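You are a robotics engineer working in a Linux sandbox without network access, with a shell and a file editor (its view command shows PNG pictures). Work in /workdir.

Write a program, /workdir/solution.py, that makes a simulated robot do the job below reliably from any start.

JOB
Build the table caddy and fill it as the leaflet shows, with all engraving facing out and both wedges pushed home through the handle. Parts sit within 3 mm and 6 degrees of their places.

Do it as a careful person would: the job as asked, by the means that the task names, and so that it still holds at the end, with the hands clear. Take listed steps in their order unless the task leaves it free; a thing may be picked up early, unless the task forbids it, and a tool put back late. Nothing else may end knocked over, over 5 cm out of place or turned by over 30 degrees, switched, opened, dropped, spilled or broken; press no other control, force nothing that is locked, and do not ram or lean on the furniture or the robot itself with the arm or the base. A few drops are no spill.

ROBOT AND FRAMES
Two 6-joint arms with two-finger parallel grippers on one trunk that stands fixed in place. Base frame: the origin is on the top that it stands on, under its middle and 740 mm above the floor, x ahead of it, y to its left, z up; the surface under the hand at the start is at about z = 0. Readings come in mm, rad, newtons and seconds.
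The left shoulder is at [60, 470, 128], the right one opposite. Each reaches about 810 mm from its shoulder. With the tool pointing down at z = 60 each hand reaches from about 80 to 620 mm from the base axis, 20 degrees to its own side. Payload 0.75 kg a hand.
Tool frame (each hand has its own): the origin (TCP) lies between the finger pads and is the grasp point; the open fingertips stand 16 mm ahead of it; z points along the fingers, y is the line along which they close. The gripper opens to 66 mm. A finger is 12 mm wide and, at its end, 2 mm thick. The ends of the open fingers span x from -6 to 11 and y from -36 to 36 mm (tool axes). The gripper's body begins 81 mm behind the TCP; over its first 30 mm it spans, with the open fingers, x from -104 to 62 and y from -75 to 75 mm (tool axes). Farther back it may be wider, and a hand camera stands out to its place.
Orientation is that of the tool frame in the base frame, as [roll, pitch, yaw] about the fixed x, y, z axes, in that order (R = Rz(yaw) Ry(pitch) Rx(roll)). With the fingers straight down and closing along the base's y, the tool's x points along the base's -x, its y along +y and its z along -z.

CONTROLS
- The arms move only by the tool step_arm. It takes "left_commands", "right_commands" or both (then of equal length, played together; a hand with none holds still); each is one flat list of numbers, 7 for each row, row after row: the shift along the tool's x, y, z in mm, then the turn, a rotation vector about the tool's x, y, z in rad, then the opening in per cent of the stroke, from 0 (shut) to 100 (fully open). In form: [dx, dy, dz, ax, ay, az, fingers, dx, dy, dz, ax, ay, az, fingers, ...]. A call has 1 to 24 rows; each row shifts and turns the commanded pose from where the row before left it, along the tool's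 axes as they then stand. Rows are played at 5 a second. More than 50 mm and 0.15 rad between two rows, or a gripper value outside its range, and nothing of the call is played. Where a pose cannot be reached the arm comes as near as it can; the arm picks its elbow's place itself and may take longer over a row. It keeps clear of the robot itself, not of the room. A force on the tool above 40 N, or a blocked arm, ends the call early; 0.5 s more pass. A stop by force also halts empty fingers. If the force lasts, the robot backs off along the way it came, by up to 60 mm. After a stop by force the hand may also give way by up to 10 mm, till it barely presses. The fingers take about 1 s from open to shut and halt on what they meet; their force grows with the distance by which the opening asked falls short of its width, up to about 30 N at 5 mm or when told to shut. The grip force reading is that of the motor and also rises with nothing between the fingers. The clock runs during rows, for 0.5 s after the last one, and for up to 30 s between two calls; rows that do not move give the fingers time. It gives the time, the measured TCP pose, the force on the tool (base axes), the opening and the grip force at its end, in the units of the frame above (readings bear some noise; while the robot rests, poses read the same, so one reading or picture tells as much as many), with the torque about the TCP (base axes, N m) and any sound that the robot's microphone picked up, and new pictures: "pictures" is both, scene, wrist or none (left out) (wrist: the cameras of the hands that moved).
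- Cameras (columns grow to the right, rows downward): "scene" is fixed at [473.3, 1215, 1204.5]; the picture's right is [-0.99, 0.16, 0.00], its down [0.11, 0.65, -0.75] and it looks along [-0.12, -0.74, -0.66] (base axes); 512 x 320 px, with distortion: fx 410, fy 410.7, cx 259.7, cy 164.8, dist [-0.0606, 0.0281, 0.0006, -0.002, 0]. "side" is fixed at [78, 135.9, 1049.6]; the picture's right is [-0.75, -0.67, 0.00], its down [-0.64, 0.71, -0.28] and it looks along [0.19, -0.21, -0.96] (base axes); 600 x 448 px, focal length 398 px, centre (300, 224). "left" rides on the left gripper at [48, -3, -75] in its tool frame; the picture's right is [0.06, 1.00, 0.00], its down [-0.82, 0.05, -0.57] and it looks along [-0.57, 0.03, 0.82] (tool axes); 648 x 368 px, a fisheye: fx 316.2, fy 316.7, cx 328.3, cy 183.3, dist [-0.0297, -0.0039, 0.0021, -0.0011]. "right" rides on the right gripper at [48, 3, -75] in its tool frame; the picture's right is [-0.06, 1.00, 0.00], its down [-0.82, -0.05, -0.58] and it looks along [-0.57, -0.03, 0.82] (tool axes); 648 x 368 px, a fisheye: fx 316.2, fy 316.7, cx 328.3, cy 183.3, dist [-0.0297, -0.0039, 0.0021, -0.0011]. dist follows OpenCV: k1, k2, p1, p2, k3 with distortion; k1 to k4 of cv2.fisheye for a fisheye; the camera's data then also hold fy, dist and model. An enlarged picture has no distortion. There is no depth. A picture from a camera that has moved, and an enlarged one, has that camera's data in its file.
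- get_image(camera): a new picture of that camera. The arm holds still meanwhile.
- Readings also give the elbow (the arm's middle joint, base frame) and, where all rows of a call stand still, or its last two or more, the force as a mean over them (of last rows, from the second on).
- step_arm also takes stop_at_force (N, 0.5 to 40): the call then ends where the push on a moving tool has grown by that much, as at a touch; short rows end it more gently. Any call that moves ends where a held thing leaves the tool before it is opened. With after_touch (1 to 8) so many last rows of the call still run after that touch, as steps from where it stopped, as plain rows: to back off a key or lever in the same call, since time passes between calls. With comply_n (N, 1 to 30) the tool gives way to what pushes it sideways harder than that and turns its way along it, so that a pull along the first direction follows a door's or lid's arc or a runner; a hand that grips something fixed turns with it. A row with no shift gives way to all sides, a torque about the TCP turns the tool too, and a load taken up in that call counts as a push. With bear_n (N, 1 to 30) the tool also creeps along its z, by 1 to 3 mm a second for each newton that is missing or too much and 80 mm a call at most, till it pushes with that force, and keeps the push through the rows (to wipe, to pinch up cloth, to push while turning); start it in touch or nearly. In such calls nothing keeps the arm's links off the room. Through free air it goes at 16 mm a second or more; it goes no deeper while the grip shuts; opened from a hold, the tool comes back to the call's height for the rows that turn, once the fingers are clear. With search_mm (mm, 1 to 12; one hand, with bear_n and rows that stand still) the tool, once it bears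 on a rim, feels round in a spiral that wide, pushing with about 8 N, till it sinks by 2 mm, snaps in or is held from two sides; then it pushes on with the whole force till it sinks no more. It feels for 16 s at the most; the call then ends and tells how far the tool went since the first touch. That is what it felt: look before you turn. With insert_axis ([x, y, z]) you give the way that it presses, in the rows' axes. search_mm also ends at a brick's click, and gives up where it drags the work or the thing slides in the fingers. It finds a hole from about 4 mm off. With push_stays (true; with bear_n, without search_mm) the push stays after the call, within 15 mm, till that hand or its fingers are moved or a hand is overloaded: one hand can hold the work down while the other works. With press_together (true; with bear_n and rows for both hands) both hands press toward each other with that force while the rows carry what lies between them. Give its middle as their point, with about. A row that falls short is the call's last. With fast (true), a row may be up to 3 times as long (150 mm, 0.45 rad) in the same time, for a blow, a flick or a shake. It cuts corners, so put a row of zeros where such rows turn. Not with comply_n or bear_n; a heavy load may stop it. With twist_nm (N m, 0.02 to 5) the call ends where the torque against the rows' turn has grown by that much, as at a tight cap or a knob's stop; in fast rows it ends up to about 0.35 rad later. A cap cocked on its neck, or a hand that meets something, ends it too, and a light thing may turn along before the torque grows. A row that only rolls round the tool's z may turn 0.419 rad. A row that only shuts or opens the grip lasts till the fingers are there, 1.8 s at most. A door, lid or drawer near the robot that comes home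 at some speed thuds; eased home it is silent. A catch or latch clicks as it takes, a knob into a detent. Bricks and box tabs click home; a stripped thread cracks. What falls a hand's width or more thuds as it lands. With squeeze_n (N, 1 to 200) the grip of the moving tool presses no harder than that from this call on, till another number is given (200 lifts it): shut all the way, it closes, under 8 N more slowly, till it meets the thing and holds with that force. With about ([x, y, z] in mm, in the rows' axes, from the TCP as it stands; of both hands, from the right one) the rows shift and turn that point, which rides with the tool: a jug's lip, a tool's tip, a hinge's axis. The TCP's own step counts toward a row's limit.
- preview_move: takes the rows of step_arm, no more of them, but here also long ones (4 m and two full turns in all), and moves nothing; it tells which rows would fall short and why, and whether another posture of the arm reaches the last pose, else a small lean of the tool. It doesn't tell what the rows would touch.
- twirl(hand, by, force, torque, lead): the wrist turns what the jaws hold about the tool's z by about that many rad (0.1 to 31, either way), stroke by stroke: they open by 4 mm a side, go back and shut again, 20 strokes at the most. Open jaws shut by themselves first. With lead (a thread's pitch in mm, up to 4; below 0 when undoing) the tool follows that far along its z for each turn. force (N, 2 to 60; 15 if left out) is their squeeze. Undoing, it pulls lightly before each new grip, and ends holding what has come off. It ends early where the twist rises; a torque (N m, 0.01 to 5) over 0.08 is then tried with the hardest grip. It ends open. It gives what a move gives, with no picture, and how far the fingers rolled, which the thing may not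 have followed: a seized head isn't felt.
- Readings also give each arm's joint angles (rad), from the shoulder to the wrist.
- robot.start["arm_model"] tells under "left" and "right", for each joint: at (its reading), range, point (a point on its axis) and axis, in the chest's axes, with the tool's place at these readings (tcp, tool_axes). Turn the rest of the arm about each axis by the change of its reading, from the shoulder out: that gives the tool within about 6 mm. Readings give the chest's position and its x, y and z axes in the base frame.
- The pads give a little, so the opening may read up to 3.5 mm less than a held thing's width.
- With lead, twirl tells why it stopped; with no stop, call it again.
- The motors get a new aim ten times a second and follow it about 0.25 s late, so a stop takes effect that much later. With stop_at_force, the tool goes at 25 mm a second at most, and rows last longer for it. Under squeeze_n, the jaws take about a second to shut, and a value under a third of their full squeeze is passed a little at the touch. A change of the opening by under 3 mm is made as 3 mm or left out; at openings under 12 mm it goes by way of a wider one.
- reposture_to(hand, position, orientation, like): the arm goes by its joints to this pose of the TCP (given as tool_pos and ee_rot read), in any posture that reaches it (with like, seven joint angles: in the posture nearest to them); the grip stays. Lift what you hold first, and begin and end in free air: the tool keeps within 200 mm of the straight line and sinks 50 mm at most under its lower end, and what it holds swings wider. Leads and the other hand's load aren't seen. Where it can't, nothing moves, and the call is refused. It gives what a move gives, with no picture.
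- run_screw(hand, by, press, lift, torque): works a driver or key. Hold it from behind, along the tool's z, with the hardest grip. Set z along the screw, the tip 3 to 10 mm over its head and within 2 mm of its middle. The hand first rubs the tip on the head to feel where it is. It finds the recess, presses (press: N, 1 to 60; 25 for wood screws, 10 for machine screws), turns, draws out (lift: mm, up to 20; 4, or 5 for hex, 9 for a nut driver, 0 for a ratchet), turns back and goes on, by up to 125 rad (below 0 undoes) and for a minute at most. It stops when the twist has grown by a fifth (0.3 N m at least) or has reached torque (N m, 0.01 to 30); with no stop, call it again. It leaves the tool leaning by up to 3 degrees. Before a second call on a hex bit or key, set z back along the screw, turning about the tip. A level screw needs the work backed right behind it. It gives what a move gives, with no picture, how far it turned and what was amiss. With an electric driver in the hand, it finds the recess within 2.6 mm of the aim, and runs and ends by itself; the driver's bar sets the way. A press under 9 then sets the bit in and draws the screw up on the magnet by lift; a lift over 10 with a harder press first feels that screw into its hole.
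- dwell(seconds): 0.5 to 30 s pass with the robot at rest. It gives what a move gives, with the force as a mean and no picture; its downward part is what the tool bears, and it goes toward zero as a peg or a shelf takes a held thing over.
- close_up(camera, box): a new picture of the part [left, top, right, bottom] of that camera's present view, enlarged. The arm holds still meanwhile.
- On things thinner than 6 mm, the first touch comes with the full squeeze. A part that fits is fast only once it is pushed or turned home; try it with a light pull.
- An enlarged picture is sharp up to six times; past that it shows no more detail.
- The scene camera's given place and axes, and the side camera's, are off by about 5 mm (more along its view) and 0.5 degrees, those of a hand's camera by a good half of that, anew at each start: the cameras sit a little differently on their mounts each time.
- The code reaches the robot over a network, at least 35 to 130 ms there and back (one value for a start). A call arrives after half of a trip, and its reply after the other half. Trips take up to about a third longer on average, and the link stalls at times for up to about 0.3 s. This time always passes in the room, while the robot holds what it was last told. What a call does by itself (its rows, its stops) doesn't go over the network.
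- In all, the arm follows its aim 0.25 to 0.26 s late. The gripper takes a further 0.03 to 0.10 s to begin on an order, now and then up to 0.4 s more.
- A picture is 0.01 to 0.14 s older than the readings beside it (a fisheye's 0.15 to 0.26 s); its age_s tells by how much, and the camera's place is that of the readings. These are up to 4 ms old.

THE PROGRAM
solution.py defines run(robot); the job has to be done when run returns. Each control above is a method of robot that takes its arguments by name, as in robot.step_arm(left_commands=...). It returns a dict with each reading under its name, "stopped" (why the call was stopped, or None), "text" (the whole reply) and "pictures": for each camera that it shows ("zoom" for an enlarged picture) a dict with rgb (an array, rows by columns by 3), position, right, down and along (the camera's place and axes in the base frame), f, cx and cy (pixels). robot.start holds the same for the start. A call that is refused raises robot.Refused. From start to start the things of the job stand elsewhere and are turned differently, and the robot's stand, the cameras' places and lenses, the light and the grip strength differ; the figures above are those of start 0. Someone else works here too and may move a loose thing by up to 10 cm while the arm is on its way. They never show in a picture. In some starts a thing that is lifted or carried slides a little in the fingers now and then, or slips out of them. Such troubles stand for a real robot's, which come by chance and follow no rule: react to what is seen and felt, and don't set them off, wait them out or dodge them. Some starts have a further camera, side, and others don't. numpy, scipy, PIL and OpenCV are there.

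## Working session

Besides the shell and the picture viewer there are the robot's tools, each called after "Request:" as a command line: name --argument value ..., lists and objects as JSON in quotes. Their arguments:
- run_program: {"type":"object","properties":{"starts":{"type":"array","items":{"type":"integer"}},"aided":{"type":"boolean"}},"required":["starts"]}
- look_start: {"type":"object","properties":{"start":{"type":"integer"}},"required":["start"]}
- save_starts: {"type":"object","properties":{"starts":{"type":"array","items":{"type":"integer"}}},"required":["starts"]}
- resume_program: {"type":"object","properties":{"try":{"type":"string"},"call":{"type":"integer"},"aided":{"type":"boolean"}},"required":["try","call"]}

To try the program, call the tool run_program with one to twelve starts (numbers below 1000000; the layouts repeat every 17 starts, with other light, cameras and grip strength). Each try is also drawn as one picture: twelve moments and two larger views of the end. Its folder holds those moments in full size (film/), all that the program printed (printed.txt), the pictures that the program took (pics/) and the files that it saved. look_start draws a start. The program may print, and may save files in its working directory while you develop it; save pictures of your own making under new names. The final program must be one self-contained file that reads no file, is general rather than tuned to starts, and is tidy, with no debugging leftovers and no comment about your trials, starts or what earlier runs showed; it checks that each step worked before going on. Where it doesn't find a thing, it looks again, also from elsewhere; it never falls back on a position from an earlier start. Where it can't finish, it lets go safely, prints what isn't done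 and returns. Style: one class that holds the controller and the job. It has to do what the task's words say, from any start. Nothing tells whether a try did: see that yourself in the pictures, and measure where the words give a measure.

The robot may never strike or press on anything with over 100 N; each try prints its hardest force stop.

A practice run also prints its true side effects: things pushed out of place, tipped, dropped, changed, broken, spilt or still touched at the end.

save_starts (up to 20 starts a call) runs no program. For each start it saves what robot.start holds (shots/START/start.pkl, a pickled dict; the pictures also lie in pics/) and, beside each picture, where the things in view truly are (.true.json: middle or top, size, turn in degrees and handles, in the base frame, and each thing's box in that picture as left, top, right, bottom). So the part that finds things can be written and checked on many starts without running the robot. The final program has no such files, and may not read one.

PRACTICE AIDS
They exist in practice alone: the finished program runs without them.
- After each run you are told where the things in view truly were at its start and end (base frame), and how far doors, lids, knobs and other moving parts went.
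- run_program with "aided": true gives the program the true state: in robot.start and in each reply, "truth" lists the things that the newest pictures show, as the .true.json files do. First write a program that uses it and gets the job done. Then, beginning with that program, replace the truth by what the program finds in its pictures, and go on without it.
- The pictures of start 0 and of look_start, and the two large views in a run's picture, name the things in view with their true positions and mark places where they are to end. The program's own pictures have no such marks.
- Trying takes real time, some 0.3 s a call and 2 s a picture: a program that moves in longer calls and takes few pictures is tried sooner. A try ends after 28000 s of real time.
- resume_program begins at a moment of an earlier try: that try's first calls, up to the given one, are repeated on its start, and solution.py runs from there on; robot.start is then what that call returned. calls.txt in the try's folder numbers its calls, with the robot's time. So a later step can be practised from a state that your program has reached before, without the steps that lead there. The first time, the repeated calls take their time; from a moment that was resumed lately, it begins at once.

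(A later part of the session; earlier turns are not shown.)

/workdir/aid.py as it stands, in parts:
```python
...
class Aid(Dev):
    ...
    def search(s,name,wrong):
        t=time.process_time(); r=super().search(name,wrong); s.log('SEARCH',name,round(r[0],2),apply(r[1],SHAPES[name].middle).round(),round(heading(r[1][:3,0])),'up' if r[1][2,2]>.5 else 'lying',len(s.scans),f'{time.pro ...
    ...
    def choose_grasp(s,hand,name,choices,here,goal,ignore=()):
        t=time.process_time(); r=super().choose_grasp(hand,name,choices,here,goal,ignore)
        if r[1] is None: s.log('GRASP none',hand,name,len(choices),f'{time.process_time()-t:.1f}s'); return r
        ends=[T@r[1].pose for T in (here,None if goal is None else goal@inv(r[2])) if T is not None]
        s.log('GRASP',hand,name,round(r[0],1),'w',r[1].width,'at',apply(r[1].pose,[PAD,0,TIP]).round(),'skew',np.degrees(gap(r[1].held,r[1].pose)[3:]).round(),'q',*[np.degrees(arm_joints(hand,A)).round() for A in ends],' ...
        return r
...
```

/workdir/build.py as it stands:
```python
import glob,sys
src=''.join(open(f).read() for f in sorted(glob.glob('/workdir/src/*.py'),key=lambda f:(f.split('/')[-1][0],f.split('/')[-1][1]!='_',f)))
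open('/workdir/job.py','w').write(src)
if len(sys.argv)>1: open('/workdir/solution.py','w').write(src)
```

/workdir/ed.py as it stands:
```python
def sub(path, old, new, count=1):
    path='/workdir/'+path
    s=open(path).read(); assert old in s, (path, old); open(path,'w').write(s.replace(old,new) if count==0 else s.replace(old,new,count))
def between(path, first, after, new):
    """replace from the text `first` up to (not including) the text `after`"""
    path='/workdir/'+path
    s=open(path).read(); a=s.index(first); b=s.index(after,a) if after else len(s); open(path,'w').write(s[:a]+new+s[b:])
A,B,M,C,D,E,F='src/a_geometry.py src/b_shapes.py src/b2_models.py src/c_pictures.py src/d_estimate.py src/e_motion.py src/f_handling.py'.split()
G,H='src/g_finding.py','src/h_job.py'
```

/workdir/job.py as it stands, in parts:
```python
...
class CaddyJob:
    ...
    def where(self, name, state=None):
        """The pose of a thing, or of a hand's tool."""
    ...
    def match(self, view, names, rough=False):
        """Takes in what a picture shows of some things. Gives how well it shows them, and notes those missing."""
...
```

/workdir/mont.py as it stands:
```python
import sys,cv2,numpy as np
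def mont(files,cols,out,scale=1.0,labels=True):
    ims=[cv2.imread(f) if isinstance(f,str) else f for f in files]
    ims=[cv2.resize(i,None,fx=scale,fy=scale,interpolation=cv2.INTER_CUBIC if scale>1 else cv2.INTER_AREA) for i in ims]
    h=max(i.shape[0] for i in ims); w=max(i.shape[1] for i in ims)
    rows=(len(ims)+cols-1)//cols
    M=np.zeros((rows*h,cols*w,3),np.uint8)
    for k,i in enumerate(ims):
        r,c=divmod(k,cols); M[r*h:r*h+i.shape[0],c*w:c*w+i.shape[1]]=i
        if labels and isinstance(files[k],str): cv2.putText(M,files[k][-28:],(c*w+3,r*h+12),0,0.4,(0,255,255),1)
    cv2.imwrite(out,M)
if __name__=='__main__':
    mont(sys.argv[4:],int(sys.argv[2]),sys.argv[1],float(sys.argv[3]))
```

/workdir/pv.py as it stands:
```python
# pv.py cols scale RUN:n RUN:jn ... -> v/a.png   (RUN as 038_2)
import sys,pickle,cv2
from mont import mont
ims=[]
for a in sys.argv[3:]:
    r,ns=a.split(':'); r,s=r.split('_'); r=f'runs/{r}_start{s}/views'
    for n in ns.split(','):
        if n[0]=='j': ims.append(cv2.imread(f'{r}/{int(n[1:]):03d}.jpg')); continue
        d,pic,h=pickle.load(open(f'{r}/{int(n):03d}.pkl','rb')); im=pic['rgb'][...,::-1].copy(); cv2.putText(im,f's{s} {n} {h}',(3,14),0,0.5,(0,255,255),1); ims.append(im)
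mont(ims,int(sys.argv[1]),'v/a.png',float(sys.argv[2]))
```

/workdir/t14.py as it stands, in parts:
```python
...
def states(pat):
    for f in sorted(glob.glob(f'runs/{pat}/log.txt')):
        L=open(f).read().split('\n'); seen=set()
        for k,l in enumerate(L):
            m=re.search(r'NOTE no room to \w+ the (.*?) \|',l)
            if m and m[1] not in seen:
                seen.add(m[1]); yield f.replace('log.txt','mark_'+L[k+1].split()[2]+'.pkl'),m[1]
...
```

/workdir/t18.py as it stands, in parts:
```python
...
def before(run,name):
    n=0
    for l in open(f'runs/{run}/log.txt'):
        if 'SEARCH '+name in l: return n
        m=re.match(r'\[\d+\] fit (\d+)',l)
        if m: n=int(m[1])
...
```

```bash
cd /workdir; cat > dr.py <<'EOF'
# outcome of each practice drop
import sys,glob,re,collections
for f in sorted(glob.glob(f'runs/{sys.argv[1]}*/log.txt')):
    print(f.split('/')[1]); cur=None
    def flush():
        if cur: print('  ',cur['head'],'->',cur.get('end','??'),'|',' '.join(cur['ev']),'|',dict(collections.Counter(cur['tr'])))
    for l in open(f):
        t=re.match(r'\[(\d+)\]',l); t=t and t[1]
        if 'NOTE DROP' in l:
            flush(); m=re.search(r'DROP (.*?) ([\d.]+) ',l); cur=dict(name=m[1],head=f'{t} {m[1]} {m[2]}',ev=[],tr=[])
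        elif cur and 'end' not in cur:
            if f'HOME {cur["name"]}' in l: cur['end']=f'ok {t}'
            elif 'NOTE FAILED' in l: cur['end']=f'FAILED {t}'
            elif 'RESCUED' in l: cur['ev'].append('R')
            elif 'FALLEN' in l: cur['ev'].append('f')
            elif 'SEIZED' in l: cur['ev'].append('s')
            elif 'not home' in l: cur['ev'].append('n')
            elif 'NOTE' in l and '|' in l and 'dropped' not in l: cur['tr'].append(l.split('NOTE ')[1].split(' |')[0].replace(cur['name'],'#')[:40])
    flush()
EOF
python3 dr.py 047 | cut -c1-260
```

```text
047_start69
   256 handle 0.72 -> ok 479 | f f s | {}
   519 first end wall 1.0 -> ok 644 | f s | {}
   691 second end wall 1.0 -> ok 972 | f s f s s R | {'no free way for the right arm': 1}
   1019 near long wall 0.76 -> ok 1290 | f s s s R | {}
   1335 far long wall 1.0 -> ok 1638 | f f s s R | {}
   1692 deck 0.95 -> ?? | f f f f f f f f f f f f f f f f f f f f f f f f f f f f f f f f f f f f f f f f f f f f f f f f f f f f f f f f f f f f f f f f f f f f f f f f | {"the # isn't found": 6}
047_start71
   252 handle 1.0 -> ok 587 | f s s s R | {}
   627 first end wall 0.82 -> FAILED 778 | f f | {'no room to take the #': 5, 'the fingers missed the #': 1}
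   807 second end wall 0.33 -> ok 978 | f s s R | {}
   1019 near long wall 0.54 -> ok 1258 | f s s s R | {}
   1298 far long wall 0.8 -> ok 1455 | f s | {}
   1500 deck 0.62 -> ok 1640 | f s | {}
   1748 second wedge 1.0 -> ok 2088 | f s f s s s R | {"the hands can't pass the #": 1}
   2126 first wedge 0.37 -> ok 2326 | f s s R | {}
   2377 salt 1.0 -> ok 2677 | f s s R s | {}
   2720 pepper 1.0 -> ok 3239 | f f f f f f f s s R s | {}
   3288 toothpicks 0.31 -> ok 3593 | f s s s R s | {}
   3646 ketchup 0.46 -> ok 4004 | f s s s R s | {}
   4060 mustard 1.0 -> FAILED 4170 | f | {'no room to take the #': 6}
   4217 plaque 1.0 -> ok 4433 | f s s s R | {}
047_start74
   397 handle 1.0 -> ok 597 | f s s R | {}
   634 first end wall 0.72 -> ok 739 | f s | {}
   780 second end wall 1.0 -> ok 904 | f s | {}
   947 near long wall 0.91 -> ok 1207 | f s s s R | {}
   1258 far long wall 0.96 -> FAILED 1409 | f | {'no room to take the #': 6}
   1450 deck 0.92 -> ok 1598 | f s | {}
   1754 second wedge 0.51 -> FAILED 1841 | f | {'no room to take the #': 6}
   1886 first wedge 0.59 -> FAILED 1999 | f f | {'no room to take the #': 6}
   2048 salt 0.9 -> ok 2423 | f f f f f f f s | {}
   2474 pepper 1.0 -> FAILED 5006 | f f f f f f f f f f f f f f f f f f f f f f f f f f f f f f f f f f f f f f f f f f f f f f f f f f f f f f f f f f f f f f f f f f f f f f f f | {"the # isn't found": 6}
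   5053 toothpicks 0.4 -> ok 5496 | f s s s R s | {}
   5542 ketchup 0.64 -> ?? | f s s s R s s n n | {"the # isn't where it was": 1, "the # doesn't go in": 1}
047_start76
   253 handle 1.0 -> ok 505 | f s s R | {}
   542 first end wall 0.82 -> ok 949 | f s s f s s s R | {"the # isn't where it was": 1, 'the right arm was stopped: stopped in ro': 1}
   991 second end wall 1.0 -> ok 1178 | f s s R | {}
   1421 far long wall 0.93 -> FAILED 1555 | f | {'no room to take the #': 6}
   1599 deck 1.0 -> ok 2536 | f s f s f s | {"the # doesn't go in": 1, 'the right arm was stopped: stopped in ro': 1}
   2660 second wedge 1.0 -> ok 2768 | f s | {}
   2807 first wedge 0.87 -> ok 3110 | f s s s R | {}
   3197 salt 1.0 -> ok 3540 | f s s R s | {}
   3594 pepper 1.0 -> ok 4080 | f f s | {'the fingers missed the #': 4}
   4122 toothpicks 0.34 -> FAILED 4250 | f f | {'no room to take the #': 6}
   4291 ketchup 0.48 -> FAILED 6870 | f s s s R s s s s | {"the # doesn't go in": 4}
   6912 mustard 0.3 -> FAILED 10680 | f s s s s s s | {"the # doesn't go in": 6}
   10717 plaque 0.53 -> FAILED 10816 | f | {'no room to take the #': 6}
047_start79
   229 handle 0.85 -> ok 467 | f s s R | {}
   504 first end wall 0.54 -> FAILED 596 | f | {'no room to take the #': 6}
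   630 second end wall 0.5 -> ok 764 | f s | {}
   811 near long wall 1.0 -> ok 1041 | f s s s R | {}
   1087 far long wall 0.56 -> ok 1347 | f s s s R | {}
   1439 deck 0.78 -> ok 1649 | f s s s R | {}
   1830 second wedge 0.34 -> FAILED 1997 | f f f f f | {'no room to take the #': 6}
   2027 first wedge 1.0 -> ok 2175 | f s | {}
   2224 salt 0.42 -> ok 2569 | f s s s s R s | {'the right arm was stopped: stopped in ro': 1}
   2617 pepper 1.0 -> ok 3551 | f f f f f f f f f f f f f f f f f f f f s s R s | {"the # isn't found": 1}
   3598 toothpicks 0.5 -> ok 4064 | f f f f f f f s s s R s | {}
   4122 ketchup 1.0 -> ok 4304 | f s | {}
   4345 mustard 0.4 -> ok 4642 | f s s s R s | {}
   4684 plaque 1.0 -> ok 4939 | f s s s R | {}
047_start81
   264 handle 1.0 -> ok 468 | f s s R | {}
   508 first end wall 1.0 -> ok 655 | f s | {}
   696 second end wall 1.0 -> ok 893 | f s s R | {}
   936 near long wall 0.57 -> ok 1361 | f s s f s s s R n | {"the # isn't where it was": 1}
   1397 far long wall 0.27 -> ok 1718 | f s s s R | {}
   1829 deck 1.0 -> ?? | n | {}
```

```bash
cd /workdir && grep -n "far long wall\b.*INK\|INK far\|INK near\|NOTE\|HOME\|vs place" runs/047_start81/log.txt | tail -32 | cut -c1-170; tail -18 runs/047_start81/log.txt | cut -c1-200
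```

```text
564:[936] NOTE dropped | step set_in set_in travel play
595:[978] INK near long wall 139 0.001
600:[981] INK near long wall 140 0.0
604:[984] INK near long wall 141 0.044
653:[1067] NOTE the near long wall isn't where it was | step rescue rescue rescue hand_over seize seize close_on look
675:[1144] INK near long wall 156 0.447
679:[1148] INK near long wall 157 0.451
683:[1152] INK near long wall 158 0.452
780:[1303] SINK near long wall 44.0 True [-3.   1.6 -4.  -3.   1.4 -4.6] F [-2.2, 4.3, 0.0] base [ 226.   14. -179.]
786:[1310] SINK near long wall 16 True [-0.6 -2.3  0.5 -0.6 -1.8 -0.5] F [0.2, -0.2, 2.3] base [ 226.   14. -179.]
809:[1327] SINK near long wall 0 True [ 0.1 -0.2  0.6  0.2 -0.7  0.3] F [-0.1, 1.2, 4.1] base [ 226.   13. -179.]
818:[1338] near long wall vs place [-0.1  0.4 -0.4 -0.   0.2 -0.1]
819:[1338] NOTE not home near long wall
824:[1351] INK near long wall 191 0.45
832:[1361] near long wall vs place [-0.  -0.3 -0.9 -0.9  0.2 -0. ]
833:[1361] HOME near long wall
837:[1372] INK far long wall 194 0.489
855:[1397] NOTE DROP far long wall 0.27 [319. 184. 126.  91.  12. -70.]
856:[1397] NOTE dropped | step set_in set_in travel play
887:[1434] INK far long wall 202 0.499
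891:[1436] INK far long wall 203 0.503
895:[1440] INK far long wall 204 0.513
1015:[1658] SINK far long wall 44.0 True [-2.6  1.6 -3.3 -2.6  1.3 -3.3] F [-2.7, 7.3, -1.6] base [ 227.   14. -179.]
1019:[1665] SINK far long wall 16 True [-1.8  0.3 -0.  -1.8 -0.3  0.2] F [0.2, -0.6, 1.7] base [ 226.   14. -179.]
1074:[1704] SINK far long wall 0 True [-0.1  0.3 -0.8 -0.1  0.2 -0.6] F [1.8, -6.2, 9.2] base [ 226.   14. -179.]
1080:[1718] far long wall vs place [-0.2 -0.3 -0.2  0.2  0.  -0. ]
1081:[1718] HOME far long wall
1094:[1743] NOTE aside salt
1135:[1829] NOTE DROP deck 1.0 [ 227.   12.  154.    1.   -1. -179.]
1136:[1829] NOTE dropped | step set_in set_in travel play
1155:[1859] deck vs place [-6.6  2.3 74.6  0.1  0.  -9.5]
1156:[1859] NOTE not home deck
  File "/workdir/aid.py", line 100, in install
    try: super().install(name)
         ~~~~~~~~~~~~~~~^^^^^^
  File "/workdir/aid.py", line 54, in install
    super().install(name); s.mark(name.replace(' ','_'))
    ~~~~~~~~~~~~~~~^^^^^^
  File "/workdir/job.py", line 2140, in install
    self.persist(name, step)
    ~~~~~~~~~~~~^^^^^^^^^^^^
  File "/workdir/job.py", line 1992, in persist
    if step():
       ~~~~^^
  File "/workdir/job.py", line 2128, in step
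    _, grasp, twin = self.choose_grasp(how.hand, name, how.grasps * entered, self.where(name), None)
                                                       ~~~~~~~~~~~^~~~~~~~~
TypeError: can't multiply sequence by non-int of type 'numpy.bool'

[1868] cpu 194
```

```bash
cd /workdir && python3 - <<'EOF'
from ed import *
sub(H,"_, grasp, twin = self.choose_grasp(how.hand, name, how.grasps * entered, self.where(name), None)","_, grasp, twin = self.choose_grasp(how.hand, name, how.grasps if entered else [], self.where(name), None)")
import re,glob
out=[]
for f in sorted(glob.glob('runs/047*/log.txt')):
    seen=set(); last=None
    for l in open(f):
        m=re.match(r'\[\d+\] fit (\d+)',l)
        if m: n=int(m[1])
        if 'CHECK' in l and 'True' in l: last=(n,l.strip())
        m=re.search(r'NOTE no room to \w+ the (.*?) \|',l)
        if m and m[1] not in seen:
            seen.add(m[1]); print(f.split('/')[1],m[1],last); out.append(f.split('/')[1].replace('start','')+f':j{last[0]}')
print(' '.join(out))
open('v/args','w').write(' '.join(out))
EOF
python3 build.py; python3 pv.py 4 0.6 $(cat v/args)
```

```text
047_start71 first end wall (105, '[673] CHECK base 0 True [219.3   9.1   5.3] n [-0.  0.  1.]')
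047_start71 mustard (581, '[4140] CHECK mustard 0 True [90.5 46.6 20.9] n [0.08 0.99 0.09]')
047_start74 far long wall (196, '[1336] CHECK base 0 True [222.9  14.2   5.3] n [-0. -0.  1.]')
047_start74 second wedge (258, '[1802] CHECK base 0 True [222.3  13.8   5.5] n [-0.01 -0.    1.  ]')
047_start74 first wedge (286, '[1955] CHECK base 0 True [223.   14.    5.5] n [-0.01 -0.    1.  ]')
047_start76 far long wall (215, '[1496] CHECK base 0 True [223.2  20.    5.6] n [-0.  0.  1.]')
047_start76 toothpicks (695, '[4210] CHECK toothpicks 0 True [ 457.1 -222.4   11.2] n [ 0.93  0.36 -0.04]')
047_start76 plaque (2461, '[10765] CHECK base 0 True [226.  -73.1   5.1] n [-0.  0.  1.]')
047_start79 first end wall (84, '[552] CHECK base 0 True [227.2  14.3   5.3] n [-0. -0.  1.]')
047_start79 second wedge (267, '[1735] CHECK base 0 True [226.7  17.8   5.5] n [-0. -0.  1.]')
047_71:j105 047_71:j581 047_74:j196 047_74:j258 047_74:j286 047_76:j215 047_76:j695 047_76:j2461 047_79:j84 047_79:j267
```

View /workdir/v/a.png

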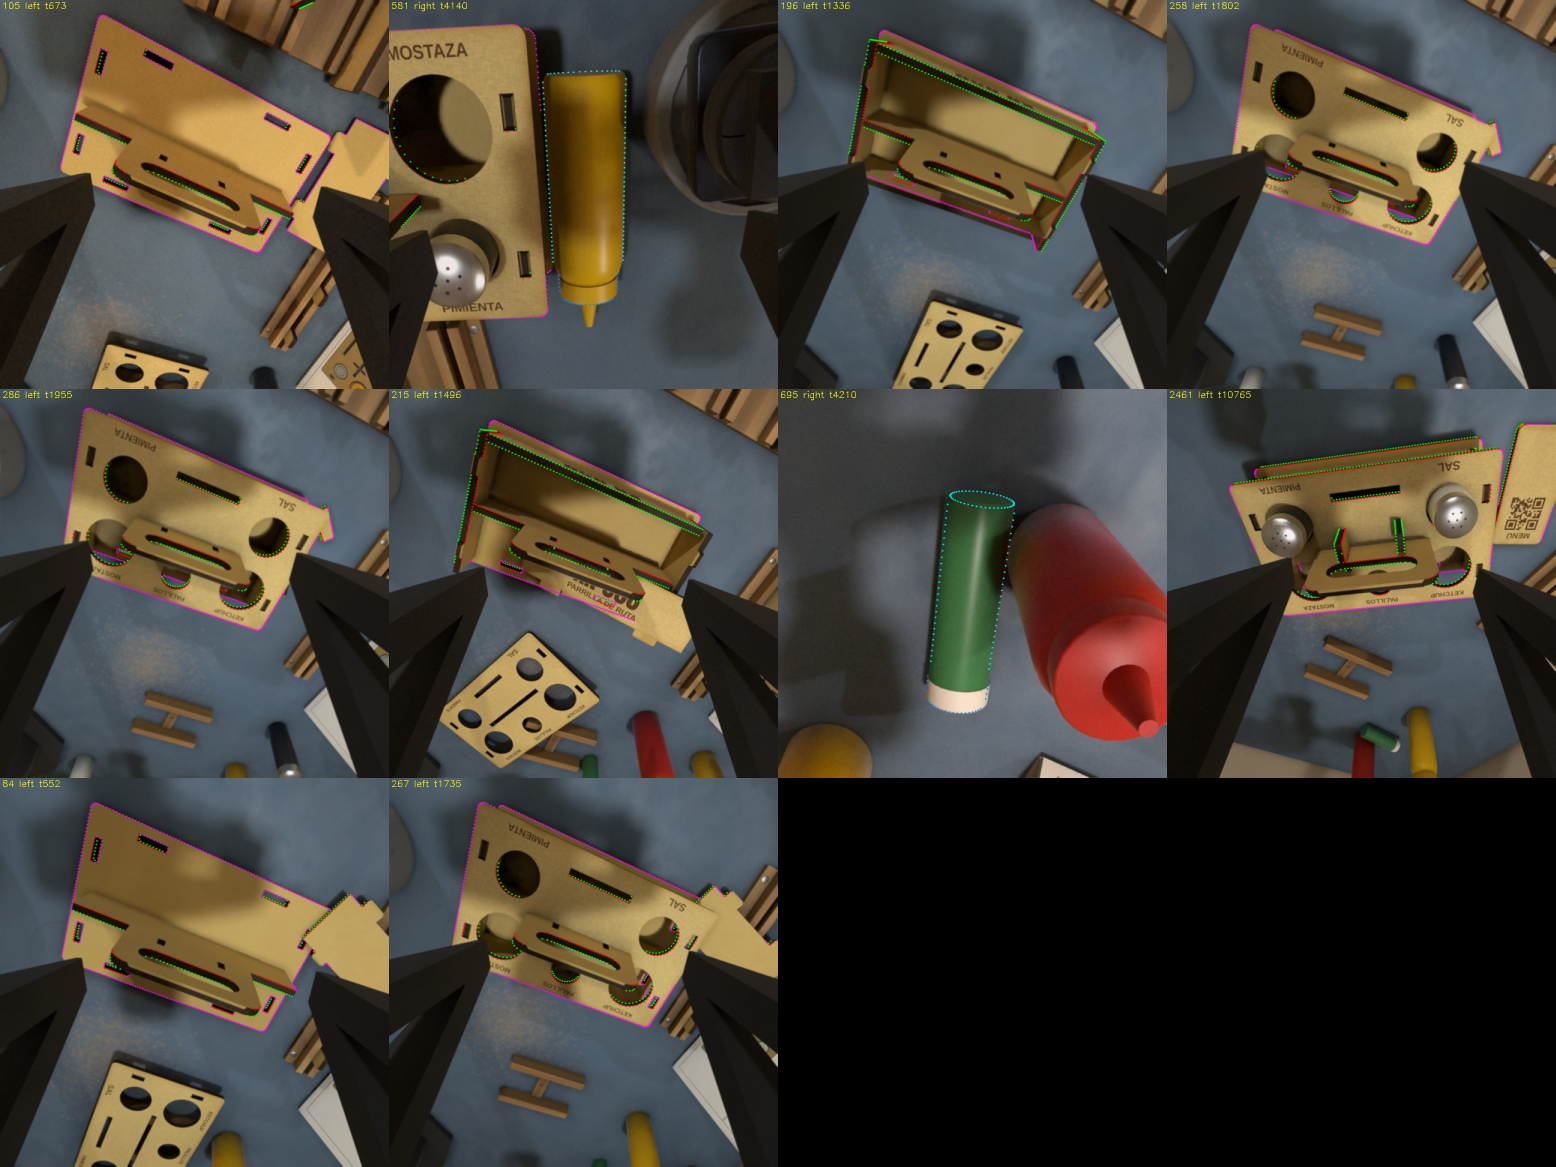

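```bash
cd /workdir && sed -n 857,897p runs/047_start81/log.txt | grep "FALLEN\|CHECK\|fit 20[234]" | cut -c1-200; grep -n "DROP deck" -A60 runs/047_start69/log.txt | grep "FALLEN\|CHECK\|truth\|scan " | cut -c1-150 | head -24; python3 pv.py 3 0.8 047_81:j202,j203,j204 047_69:$(grep "DROP deck" -A40 runs/047_start69/log.txt | grep -o "scan [0-9]*" | head -3 | cut -d' ' -f2 | tr '\n' ',' | sed 's/,$//')
```

```text
[1425] FALLEN far long wall 0.75 [367. 224.  26.] n [-0.02 -0.01  1.  ] x [-0.16 -0.99 -0.01] 4 1.9s
[1434] fit 202 left rough {'far long wall': (0.96, 98)} 0.15s
[1434] CHECK far long wall 35 True [368.5 224.7  24.6] n [0.02 0.01 1.  ]
[1436] fit 203 left rough {'far long wall': (0.96, 103)} 0.20s
[1436] CHECK far long wall 0 True [368.6 224.8  24.2] n [0.02 0.01 1.  ]
[1440] fit 204 left rough {'far long wall': (1.0, 54)} 0.17s
[1440] CHECK far long wall -35 True [368.6 224.4  23.7] n [0.02 0.01 1.  ]
1079-[1704] CHECK deck 0 False [220.9  18.3  82. ] n [0. 0. 1.]
1091-[1709] CHECK deck 40 False [220.7  18.3  82. ] n [0. 0. 1.]
1093-[1722]    truth caddy deck [229.0, -4.0, 97.0] -180.0 64
1099-[1722] scan 259 (array([220.92,  18.09]), 'left', -35)
1101-[1729]    truth caddy deck [229.0, -4.0, 97.0] -180.0 64
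1105-[1729] scan 260 (array([220.92,  18.09]), 'left', 35)
1107-[1738]    truth caddy deck [229.0, -4.0, 97.0] -180.0 64
1117-[1738] scan 261 (array([220.92,  18.09]), 'right', -35)
1119-[1746]    truth caddy deck [229.0, -4.0, 97.0] -180.0 64
```

View /workdir/v/a.png

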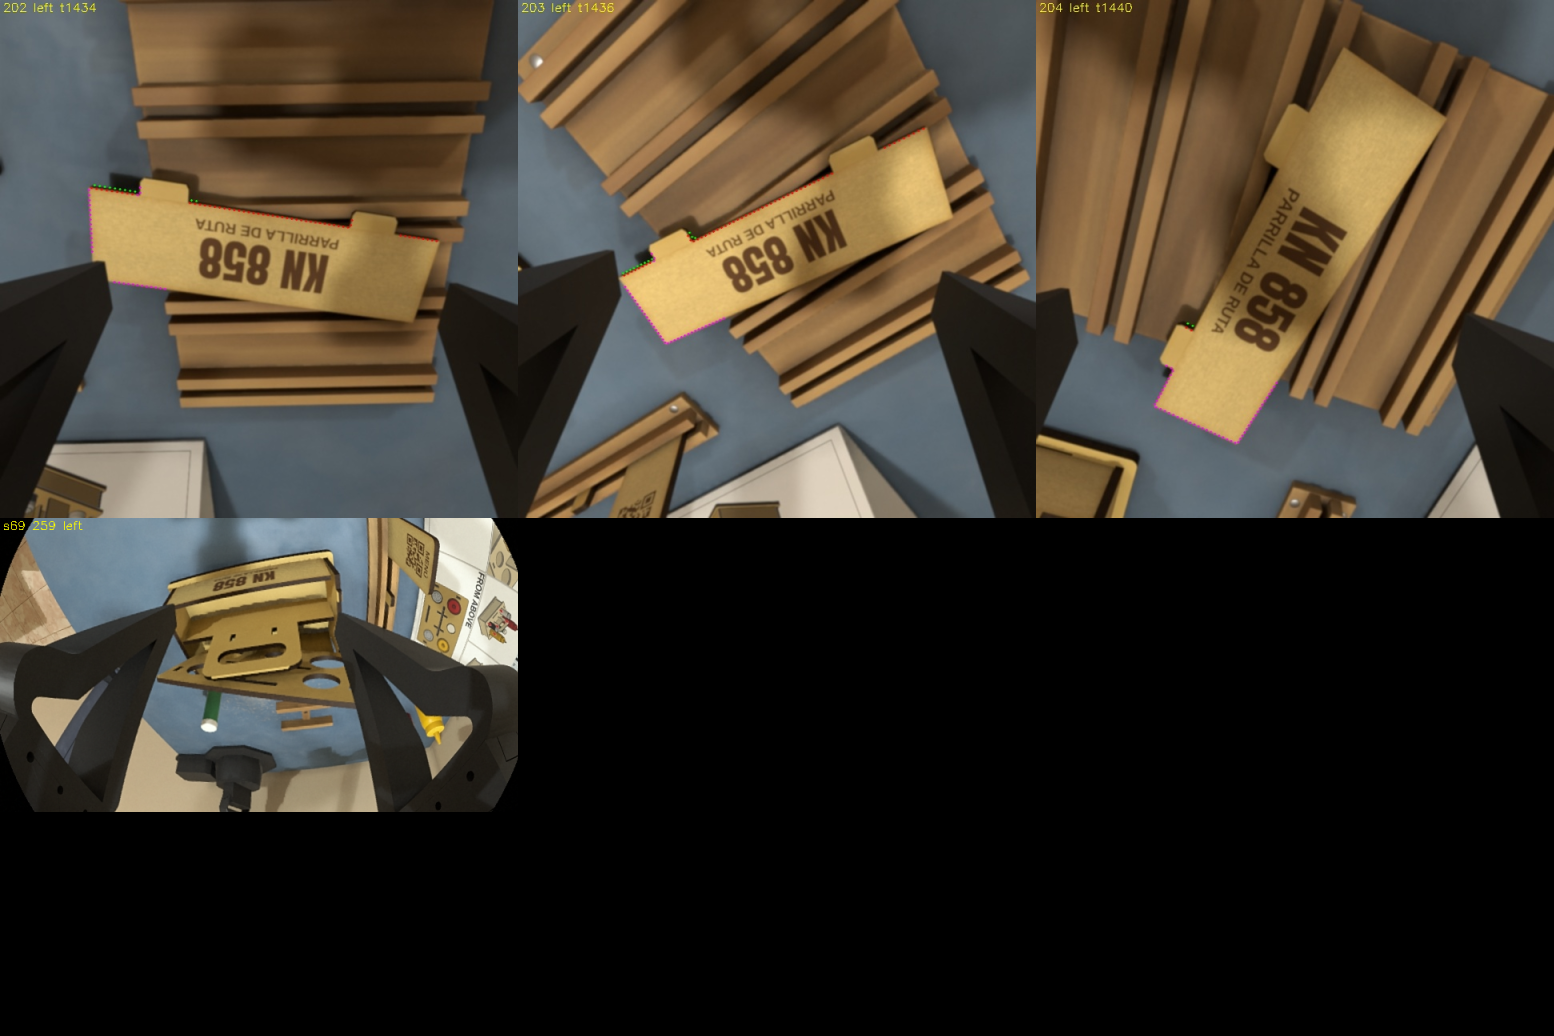

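```bash
cd /workdir && sed -n 897,1010p runs/047_start81/log.txt | grep "fit \|MEET\|SEIZED\|GRASP" | cut -c1-170 | head -40;  grep "FALLEN deck" runs/047_start69/log.txt | cut -c1-120 | head -14
```

```text
[1443] fit 205 left rough {'base': (1.0, 200), 'handle': (0.97, 128), 'first end wall': (0.82, 127), 'second end wall': (0.92, 102), 'near long wall': (0.77, 146)} 0.35s
[1443] fit 205 left rough {'base': (1.0, 200), 'handle': (0.97, 128), 'first end wall': (0.84, 127), 'second end wall': (0.92, 102), 'near long wall': (0.77, 146)} 0.14s
[1443] GRASP none left far long wall 0 0.0s
[1443] GRASP none left far long wall 18 0.0s
[1443] GRASP none left far long wall 18 0.0s
[1443] GRASP left far long wall 5.7 w 5.6 at [ 0. 38.  0.] skew [0. 0. 0.] q [-72.  41.  58.  -0.  80. -72.] z [ 0. -0. -1.] 0.0s
[1443] GRASP left far long wall 5.6 w 5.6 at [ 0. 38.  0.] skew [0. 0. 0.] q [-72.  41.  59.  -0.  80. 107.] z [ 0. -0. -1.] 0.0s
[1443] GRASP left far long wall 5.7 w 5.6 at [ 0. 38.  0.] skew [0. 0. 0.] q [-72.  41.  58.  -0.  80. -72.] z [ 0. -0. -1.] 0.0s
[1443] GRASP right far long wall -5.9 w 5.6 at [74. 15. -4.] skew [-41.   0.   7.] q [ 76.  59.  44. -46.  54.  -9.] z [ 0.68  0.29 -0.68] 0.2s
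[1443] GRASP left far long wall 10.6 w 50.0 at [80. 25.  0.] skew [0. 0. 0.] q [-47.  24.  93.  -1.  63.  53.] z [-0.02 -0.01 -1.  ] 0.1s
[1448] fit 206 left rough {'far long wall': (1.0, 48)} 0.12s
[1455] fit 207 left rough {'far long wall': (1.0, 48)} 0.16s
[1458] SEIZED left far long wall opening 48.8
[1460] MEET far long wall 66 [-16.  16.   0.] [370. -92. 289. -74. -72.  70.] 1.1s
[1470] fit 208 left rough {'far long wall': (0.09, 43)} 0.12s
[1470] fit 208 left rough {'far long wall': (0.09, 43)} 0.04s
[1470] fit 208 left rough {} 0.00s
[1484] fit 209 right rough {'far long wall': (0.52, 196)} 0.20s
[1484] fit 209 right rough {'far long wall': (0.53, 196)} 0.08s
[1484] fit 209 right rough {} 0.00s
[1505] fit 210 right rough {'far long wall': (0.99, 70)} 0.04s
[1512] fit 211 right rough {'far long wall': (1.0, 78)} 0.04s
[1516] SEIZED right far long wall opening 4.5
[1527] MEET far long wall 2 [ 0. 38.  0.] [ 397.   23.  313.  174.  -39. -166.] 1.4s
[1527] GRASP left far long wall 5.6 w 5.6 at [ 0. 38.  0.] skew [0. 0. 0.] q [-72.  41.  59.  -0.  80. 107.] z [ 0. -0. -1.] 0.0s
[1533] fit 212 right rough {'far long wall': (0.92, 51)} 0.04s
[1538] fit 213 left rough {'far long wall': (0.96, 238)} 0.21s
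[1545] fit 214 left rough {'far long wall': (0.94, 100)} 0.04s
[1553] fit 215 left rough {'far long wall': (0.87, 110)} 0.04s
[1556] SEIZED left far long wall opening 4.3
[1589] fit 216 left rough {'base': (0.97, 54), 'handle': (0.97, 46), 'far long wall': (0.93, 94), 'near long wall': (0.22, 11)} 0.18s
[1589] fit 216 left rough {'base': (0.97, 54), 'handle': (0.97, 46), 'far long wall': (0.93, 94)} 0.08s
[1589] fit 217 right rough {'base': (0.96, 277), 'handle': (1.0, 34), 'first end wall': (0.95, 54), 'second end wall': (1.0, 41), 'far long wall': (0.97, 156), 'near long
[1589] fit 217 right rough {'base': (0.96, 277), 'handle': (1.0, 34), 'first end wall': (0.95, 54), 'second end wall': (1.0, 41), 'far long wall': (0.97, 156), 'near long
[1589] fit 217 right rough {'base': (0.96, 277), 'handle': (1.0, 34), 'first end wall': (0.95, 54), 'second end wall': (1.0, 41), 'far long wall': (0.97, 156)} 0.19s
[1600] fit 218 left  {'base': (1.0, 53), 'handle': (0.97, 44), 'far long wall': (0.95, 94), 'near long wall': (0.0, 10)} 0.10s
[1600] fit 218 left  {'base': (1.0, 53), 'handle': (0.97, 44), 'far long wall': (0.95, 94)} 0.08s
[1600] fit 219 right  {'base': (0.99, 331), 'handle': (0.91, 116), 'first end wall': (0.94, 128), 'second end wall': (1.0, 54), 'far long wall': (0.88, 176), 'near long w
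[1600] fit 219 right rough {'base': (0.99, 331), 'handle': (0.92, 114), 'first end wall': (0.94, 128), 'second end wall': (1.0, 54), 'far long wall': (0.88, 176), 'near l
[1618] fit 220 left  {'base': (1.0, 45), 'handle': (0.97, 48), 'far long wall': (0.96, 96), 'near long wall': (0.19, 11)} 0.09s
[1746] FALLEN deck 0.02 [468.   9.  67.] n [ 0.87 -0.46  0.19] x [ 0.49  0.84 -0.22] 4 3.8s
[1774] FALLEN deck 0.08 [561. -10.  20.] n [-0.21 -0.    0.98] x [-0.98 -0.01 -0.21] 6 4.2s
[1796] FALLEN deck 0.07 [231.  -3.  97.] n [-0.11 -0.9   0.42] x [0.96 0.01 0.28] 8 6.1s
[1808] FALLEN deck -0.02 [ 157. -167.   21.] n [ 0.16 -0.65  0.74] x [ 0.98  0.03 -0.19] 10 4.9s
[1828] FALLEN deck 0.12 [229.  -3.  97.] n [-0.11 -0.9   0.42] x [0.96 0.01 0.28] 12 4.9s
[1868] FALLEN deck -0.04 [406.  36.  67.] n [0.4  0.47 0.79] x [-0.91  0.31  0.28] 14 5.8s
[1890] FALLEN deck -0.04 [ 241. -192.   -1.] n [ 0.29 -0.07  0.96] x [ 0.91 -0.28 -0.29] 16 6.1s
[1917] FALLEN deck -0.03 [ 236. -203.  -11.] n [0.18 0.17 0.97] x [ 0.96 -0.24 -0.13] 18 6.3s
[1942] FALLEN deck 0.11 [563. -29.  10.] n [-0.13 -0.01  0.99] x [0.99 0.02 0.13] 20 6.1s
[1990] FALLEN deck 0.02 [278. 891.  30.] n [ 0.26 -0.06  0.96] x [ 0.65 -0.73 -0.22] 22 6.3s
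[2013] FALLEN deck -0.07 [ 243. -186.    6.] n [ 0.02 -0.48  0.88] x [ 0.98 -0.17 -0.11] 24 6.5s
[2041] FALLEN deck -0.08 [247. -45.  45.] n [ 0.14 -0.65  0.74] x [0.97 0.25 0.04] 26 6.4s
[2098] FALLEN deck -0.04 [442.  35. 118.] n [ 0.39 -0.86  0.32] x [ 0.91  0.3  -0.29] 4 3.1s
[2116] FALLEN deck 0.07 [230.  -5. 100.] n [-0.1  -0.88  0.46] x [0.96 0.02 0.26] 6 4.7s
```

```bash
cd /workdir && python3 pv.py 4 0.6 047_81:j208,j209,j210,j213,j217 047_69:$(grep "FALLEN deck 0.12" -A12 runs/047_start69/log.txt | grep -o "fit [0-9]*" | cut -d' ' -f2 | uniq | head -3 | sed 's/^/j/' | tr '\n' ',' | sed 's/,$//'); grep "FALLEN deck 0.12" -A16 runs/047_start69/log.txt | cut -c1-200 | head -18
```

```text
[1828] FALLEN deck 0.12 [229.  -3.  97.] n [-0.11 -0.9   0.42] x [0.96 0.01 0.28] 12 4.9s
[1838] watch right [105, 42, 285, 0] True got 107 43 277
[1838] fit 271 right rough {'deck': (0.48, 391), 'base': (0.98, 190), 'handle': (0.55, 52), 'first end wall': (1.0, 58), 'second end wall': (0.82, 65), 'far long wall': (0.94, 146), 'near long wall': 
[1838] fit 271 right rough {'deck': (0.48, 392), 'base': (0.98, 190), 'handle': (0.55, 52), 'first end wall': (1.0, 58), 'second end wall': (0.82, 65), 'far long wall': (0.94, 146), 'near long wall': 
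[1838] fit 271 right rough {'deck': (0.48, 391), 'base': (0.99, 190), 'handle': (0.55, 52), 'first end wall': (1.0, 58), 'second end wall': (0.82, 65), 'far long wall': (0.94, 146), 'near long wall': 
[1838] fit 271 right rough {'deck': (0.42, 362), 'base': (0.98, 190), 'handle': (0.54, 50), 'first end wall': (0.98, 66), 'second end wall': (0.86, 64), 'far long wall': (0.94, 146), 'near long wall':
[1838] fit 271 right rough {'deck': (0.42, 364), 'base': (0.99, 190), 'handle': (0.52, 48), 'first end wall': (0.98, 66), 'second end wall': (0.86, 64), 'far long wall': (0.94, 146), 'second wedge': (
[1838] fit 271 right rough {'base': (0.99, 190), 'handle': (0.56, 52), 'first end wall': (1.0, 56), 'second end wall': (0.82, 65), 'far long wall': (0.94, 146), 'second wedge': (0.94, 24)} 0.15s
[1838] CHECK deck 35 False [229.3  -2.6  97.1] n [-0.11 -0.9   0.42]
[1843] watch right [70, 42, 285, 0] True got 77 39 281
[1843] fit 272 right rough {'deck': (0.53, 465), 'base': (1.0, 189), 'handle': (0.26, 27), 'first end wall': (0.88, 90), 'second end wall': (0.85, 47), 'far long wall': (0.94, 146), 'near long wall': 
[1843] fit 272 right rough {'deck': (0.53, 465), 'base': (1.0, 189), 'handle': (0.26, 27), 'first end wall': (0.86, 90), 'second end wall': (0.85, 47), 'far long wall': (0.94, 145), 'near long wall': 
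[1843] fit 272 right rough {'deck': (0.53, 463), 'base': (1.0, 189), 'handle': (0.26, 27), 'first end wall': (0.86, 90), 'second end wall': (0.85, 47), 'far long wall': (0.94, 145), 'near long wall': 
[1843] fit 272 right rough {'deck': (0.53, 465), 'base': (1.0, 189), 'handle': (0.27, 26), 'first end wall': (0.86, 90), 'second end wall': (0.85, 47), 'far long wall': (0.94, 145), 'near long wall': 
[1843] fit 272 right rough {'deck': (0.53, 465), 'base': (1.0, 189), 'handle': (0.26, 27), 'first end wall': (0.86, 90), 'second end wall': (0.85, 47), 'far long wall': (0.94, 145), 'first wedge': (1.
[1843] fit 272 right rough {'deck': (0.53, 465), 'base': (1.0, 189), 'first end wall': (0.84, 90), 'second end wall': (0.85, 47), 'far long wall': (0.94, 145), 'first wedge': (1.0, 22), 'second wedge'
[1843] fit 272 right rough {'base': (1.0, 189), 'first end wall': (0.87, 92), 'second end wall': (0.85, 46), 'far long wall': (0.94, 146), 'first wedge': (1.0, 22), 'second wedge': (1.0, 24)} 0.14s
--
```

View /workdir/v/a.png

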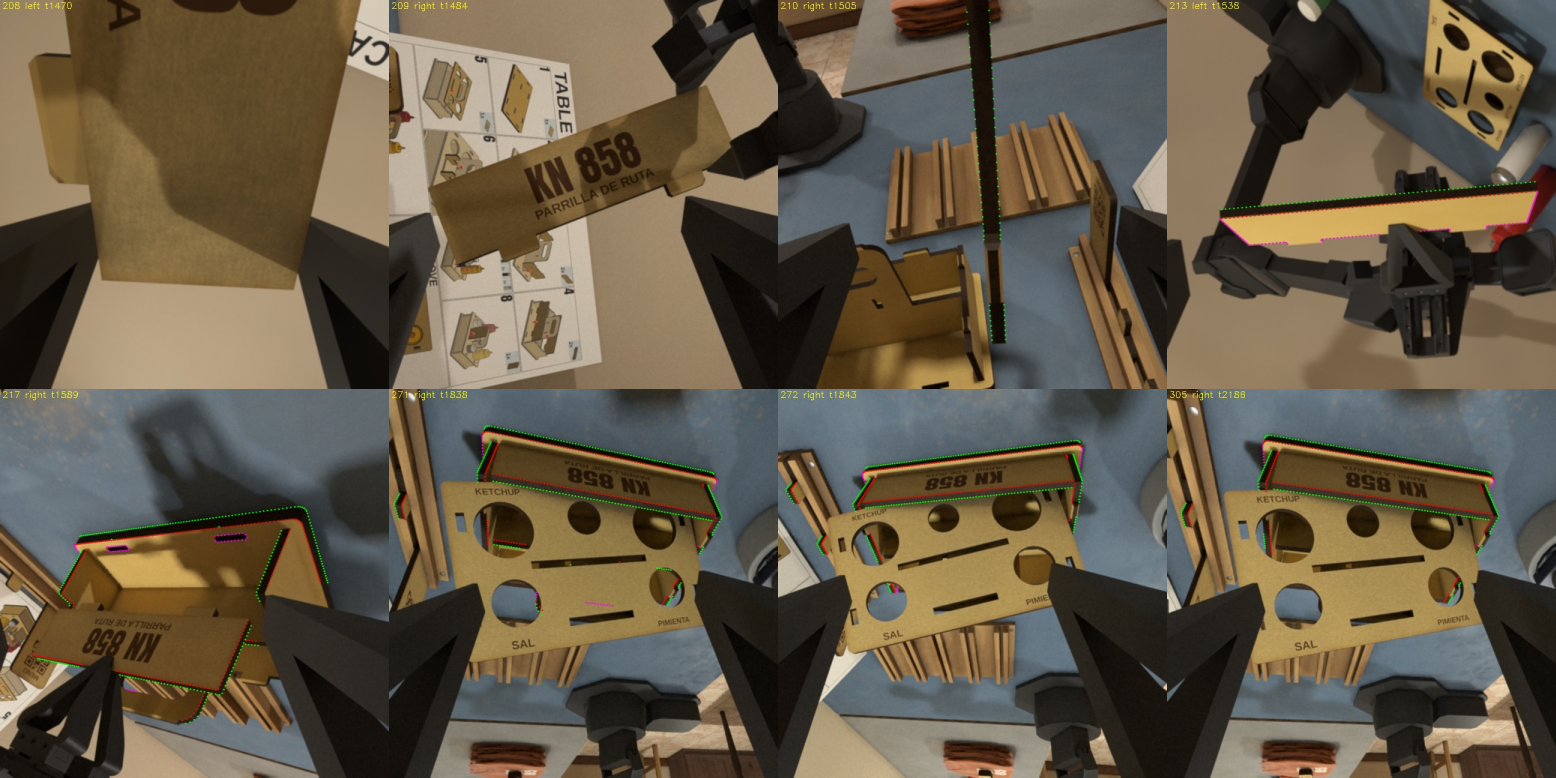

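```bash
cd /workdir && sed -n 565,700p runs/047_start81/log.txt | grep "FALLEN\|CHECK near\|SEIZED\|MEET\|NOTE" | cut -c1-150; python3 pv.py 4 0.6 047_81:j139,j140,j141,j156,j157,j158,j191,j193
```

```text
[968] FALLEN near long wall 0.76 [420. 201.  26.] n [-0.06  0.02  1.  ] x [0.47 0.88 0.01] 4 2.2s
[978] CHECK near long wall 35 True [420.1 201.8  25.2] n [-0.02  0.01 -1.  ]
[981] CHECK near long wall 0 True [420.  201.1  25.3] n [-0.02  0.01 -1.  ]
[984] CHECK near long wall -35 True [420.1 201.6  25.2] n [-0.02  0.01 -1.  ]
[1007] SEIZED left near long wall opening 48.6
[1009] MEET near long wall 66 [73. 16.  0.] [ 251.   93.  286. -168.  -18. -157.] 1.0s
[1030] SEIZED right near long wall opening 4.3
[1042] MEET near long wall 2 [ 0. 38.  0.] [ 400.   92.  317. -176.   85. -170.] 1.1s
[1067] NOTE the near long wall isn't where it was | step rescue rescue rescue hand_over seize seize close_on look
[1132] FALLEN near long wall 0.76 [202. -97.  21.] n [ 0.09 -1.    0.01] x [ 1.    0.09 -0.01] 4 2.5s
[1144] CHECK near long wall 35 True [202.4 -97.4  21.2] n [-0.1   1.   -0.01]
[1148] CHECK near long wall 0 True [202.6 -97.2  21.3] n [-0.1   1.   -0.01]
[1152] CHECK near long wall -35 True [202.9 -97.1  21.3] n [-0.09  1.   -0.01]
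```

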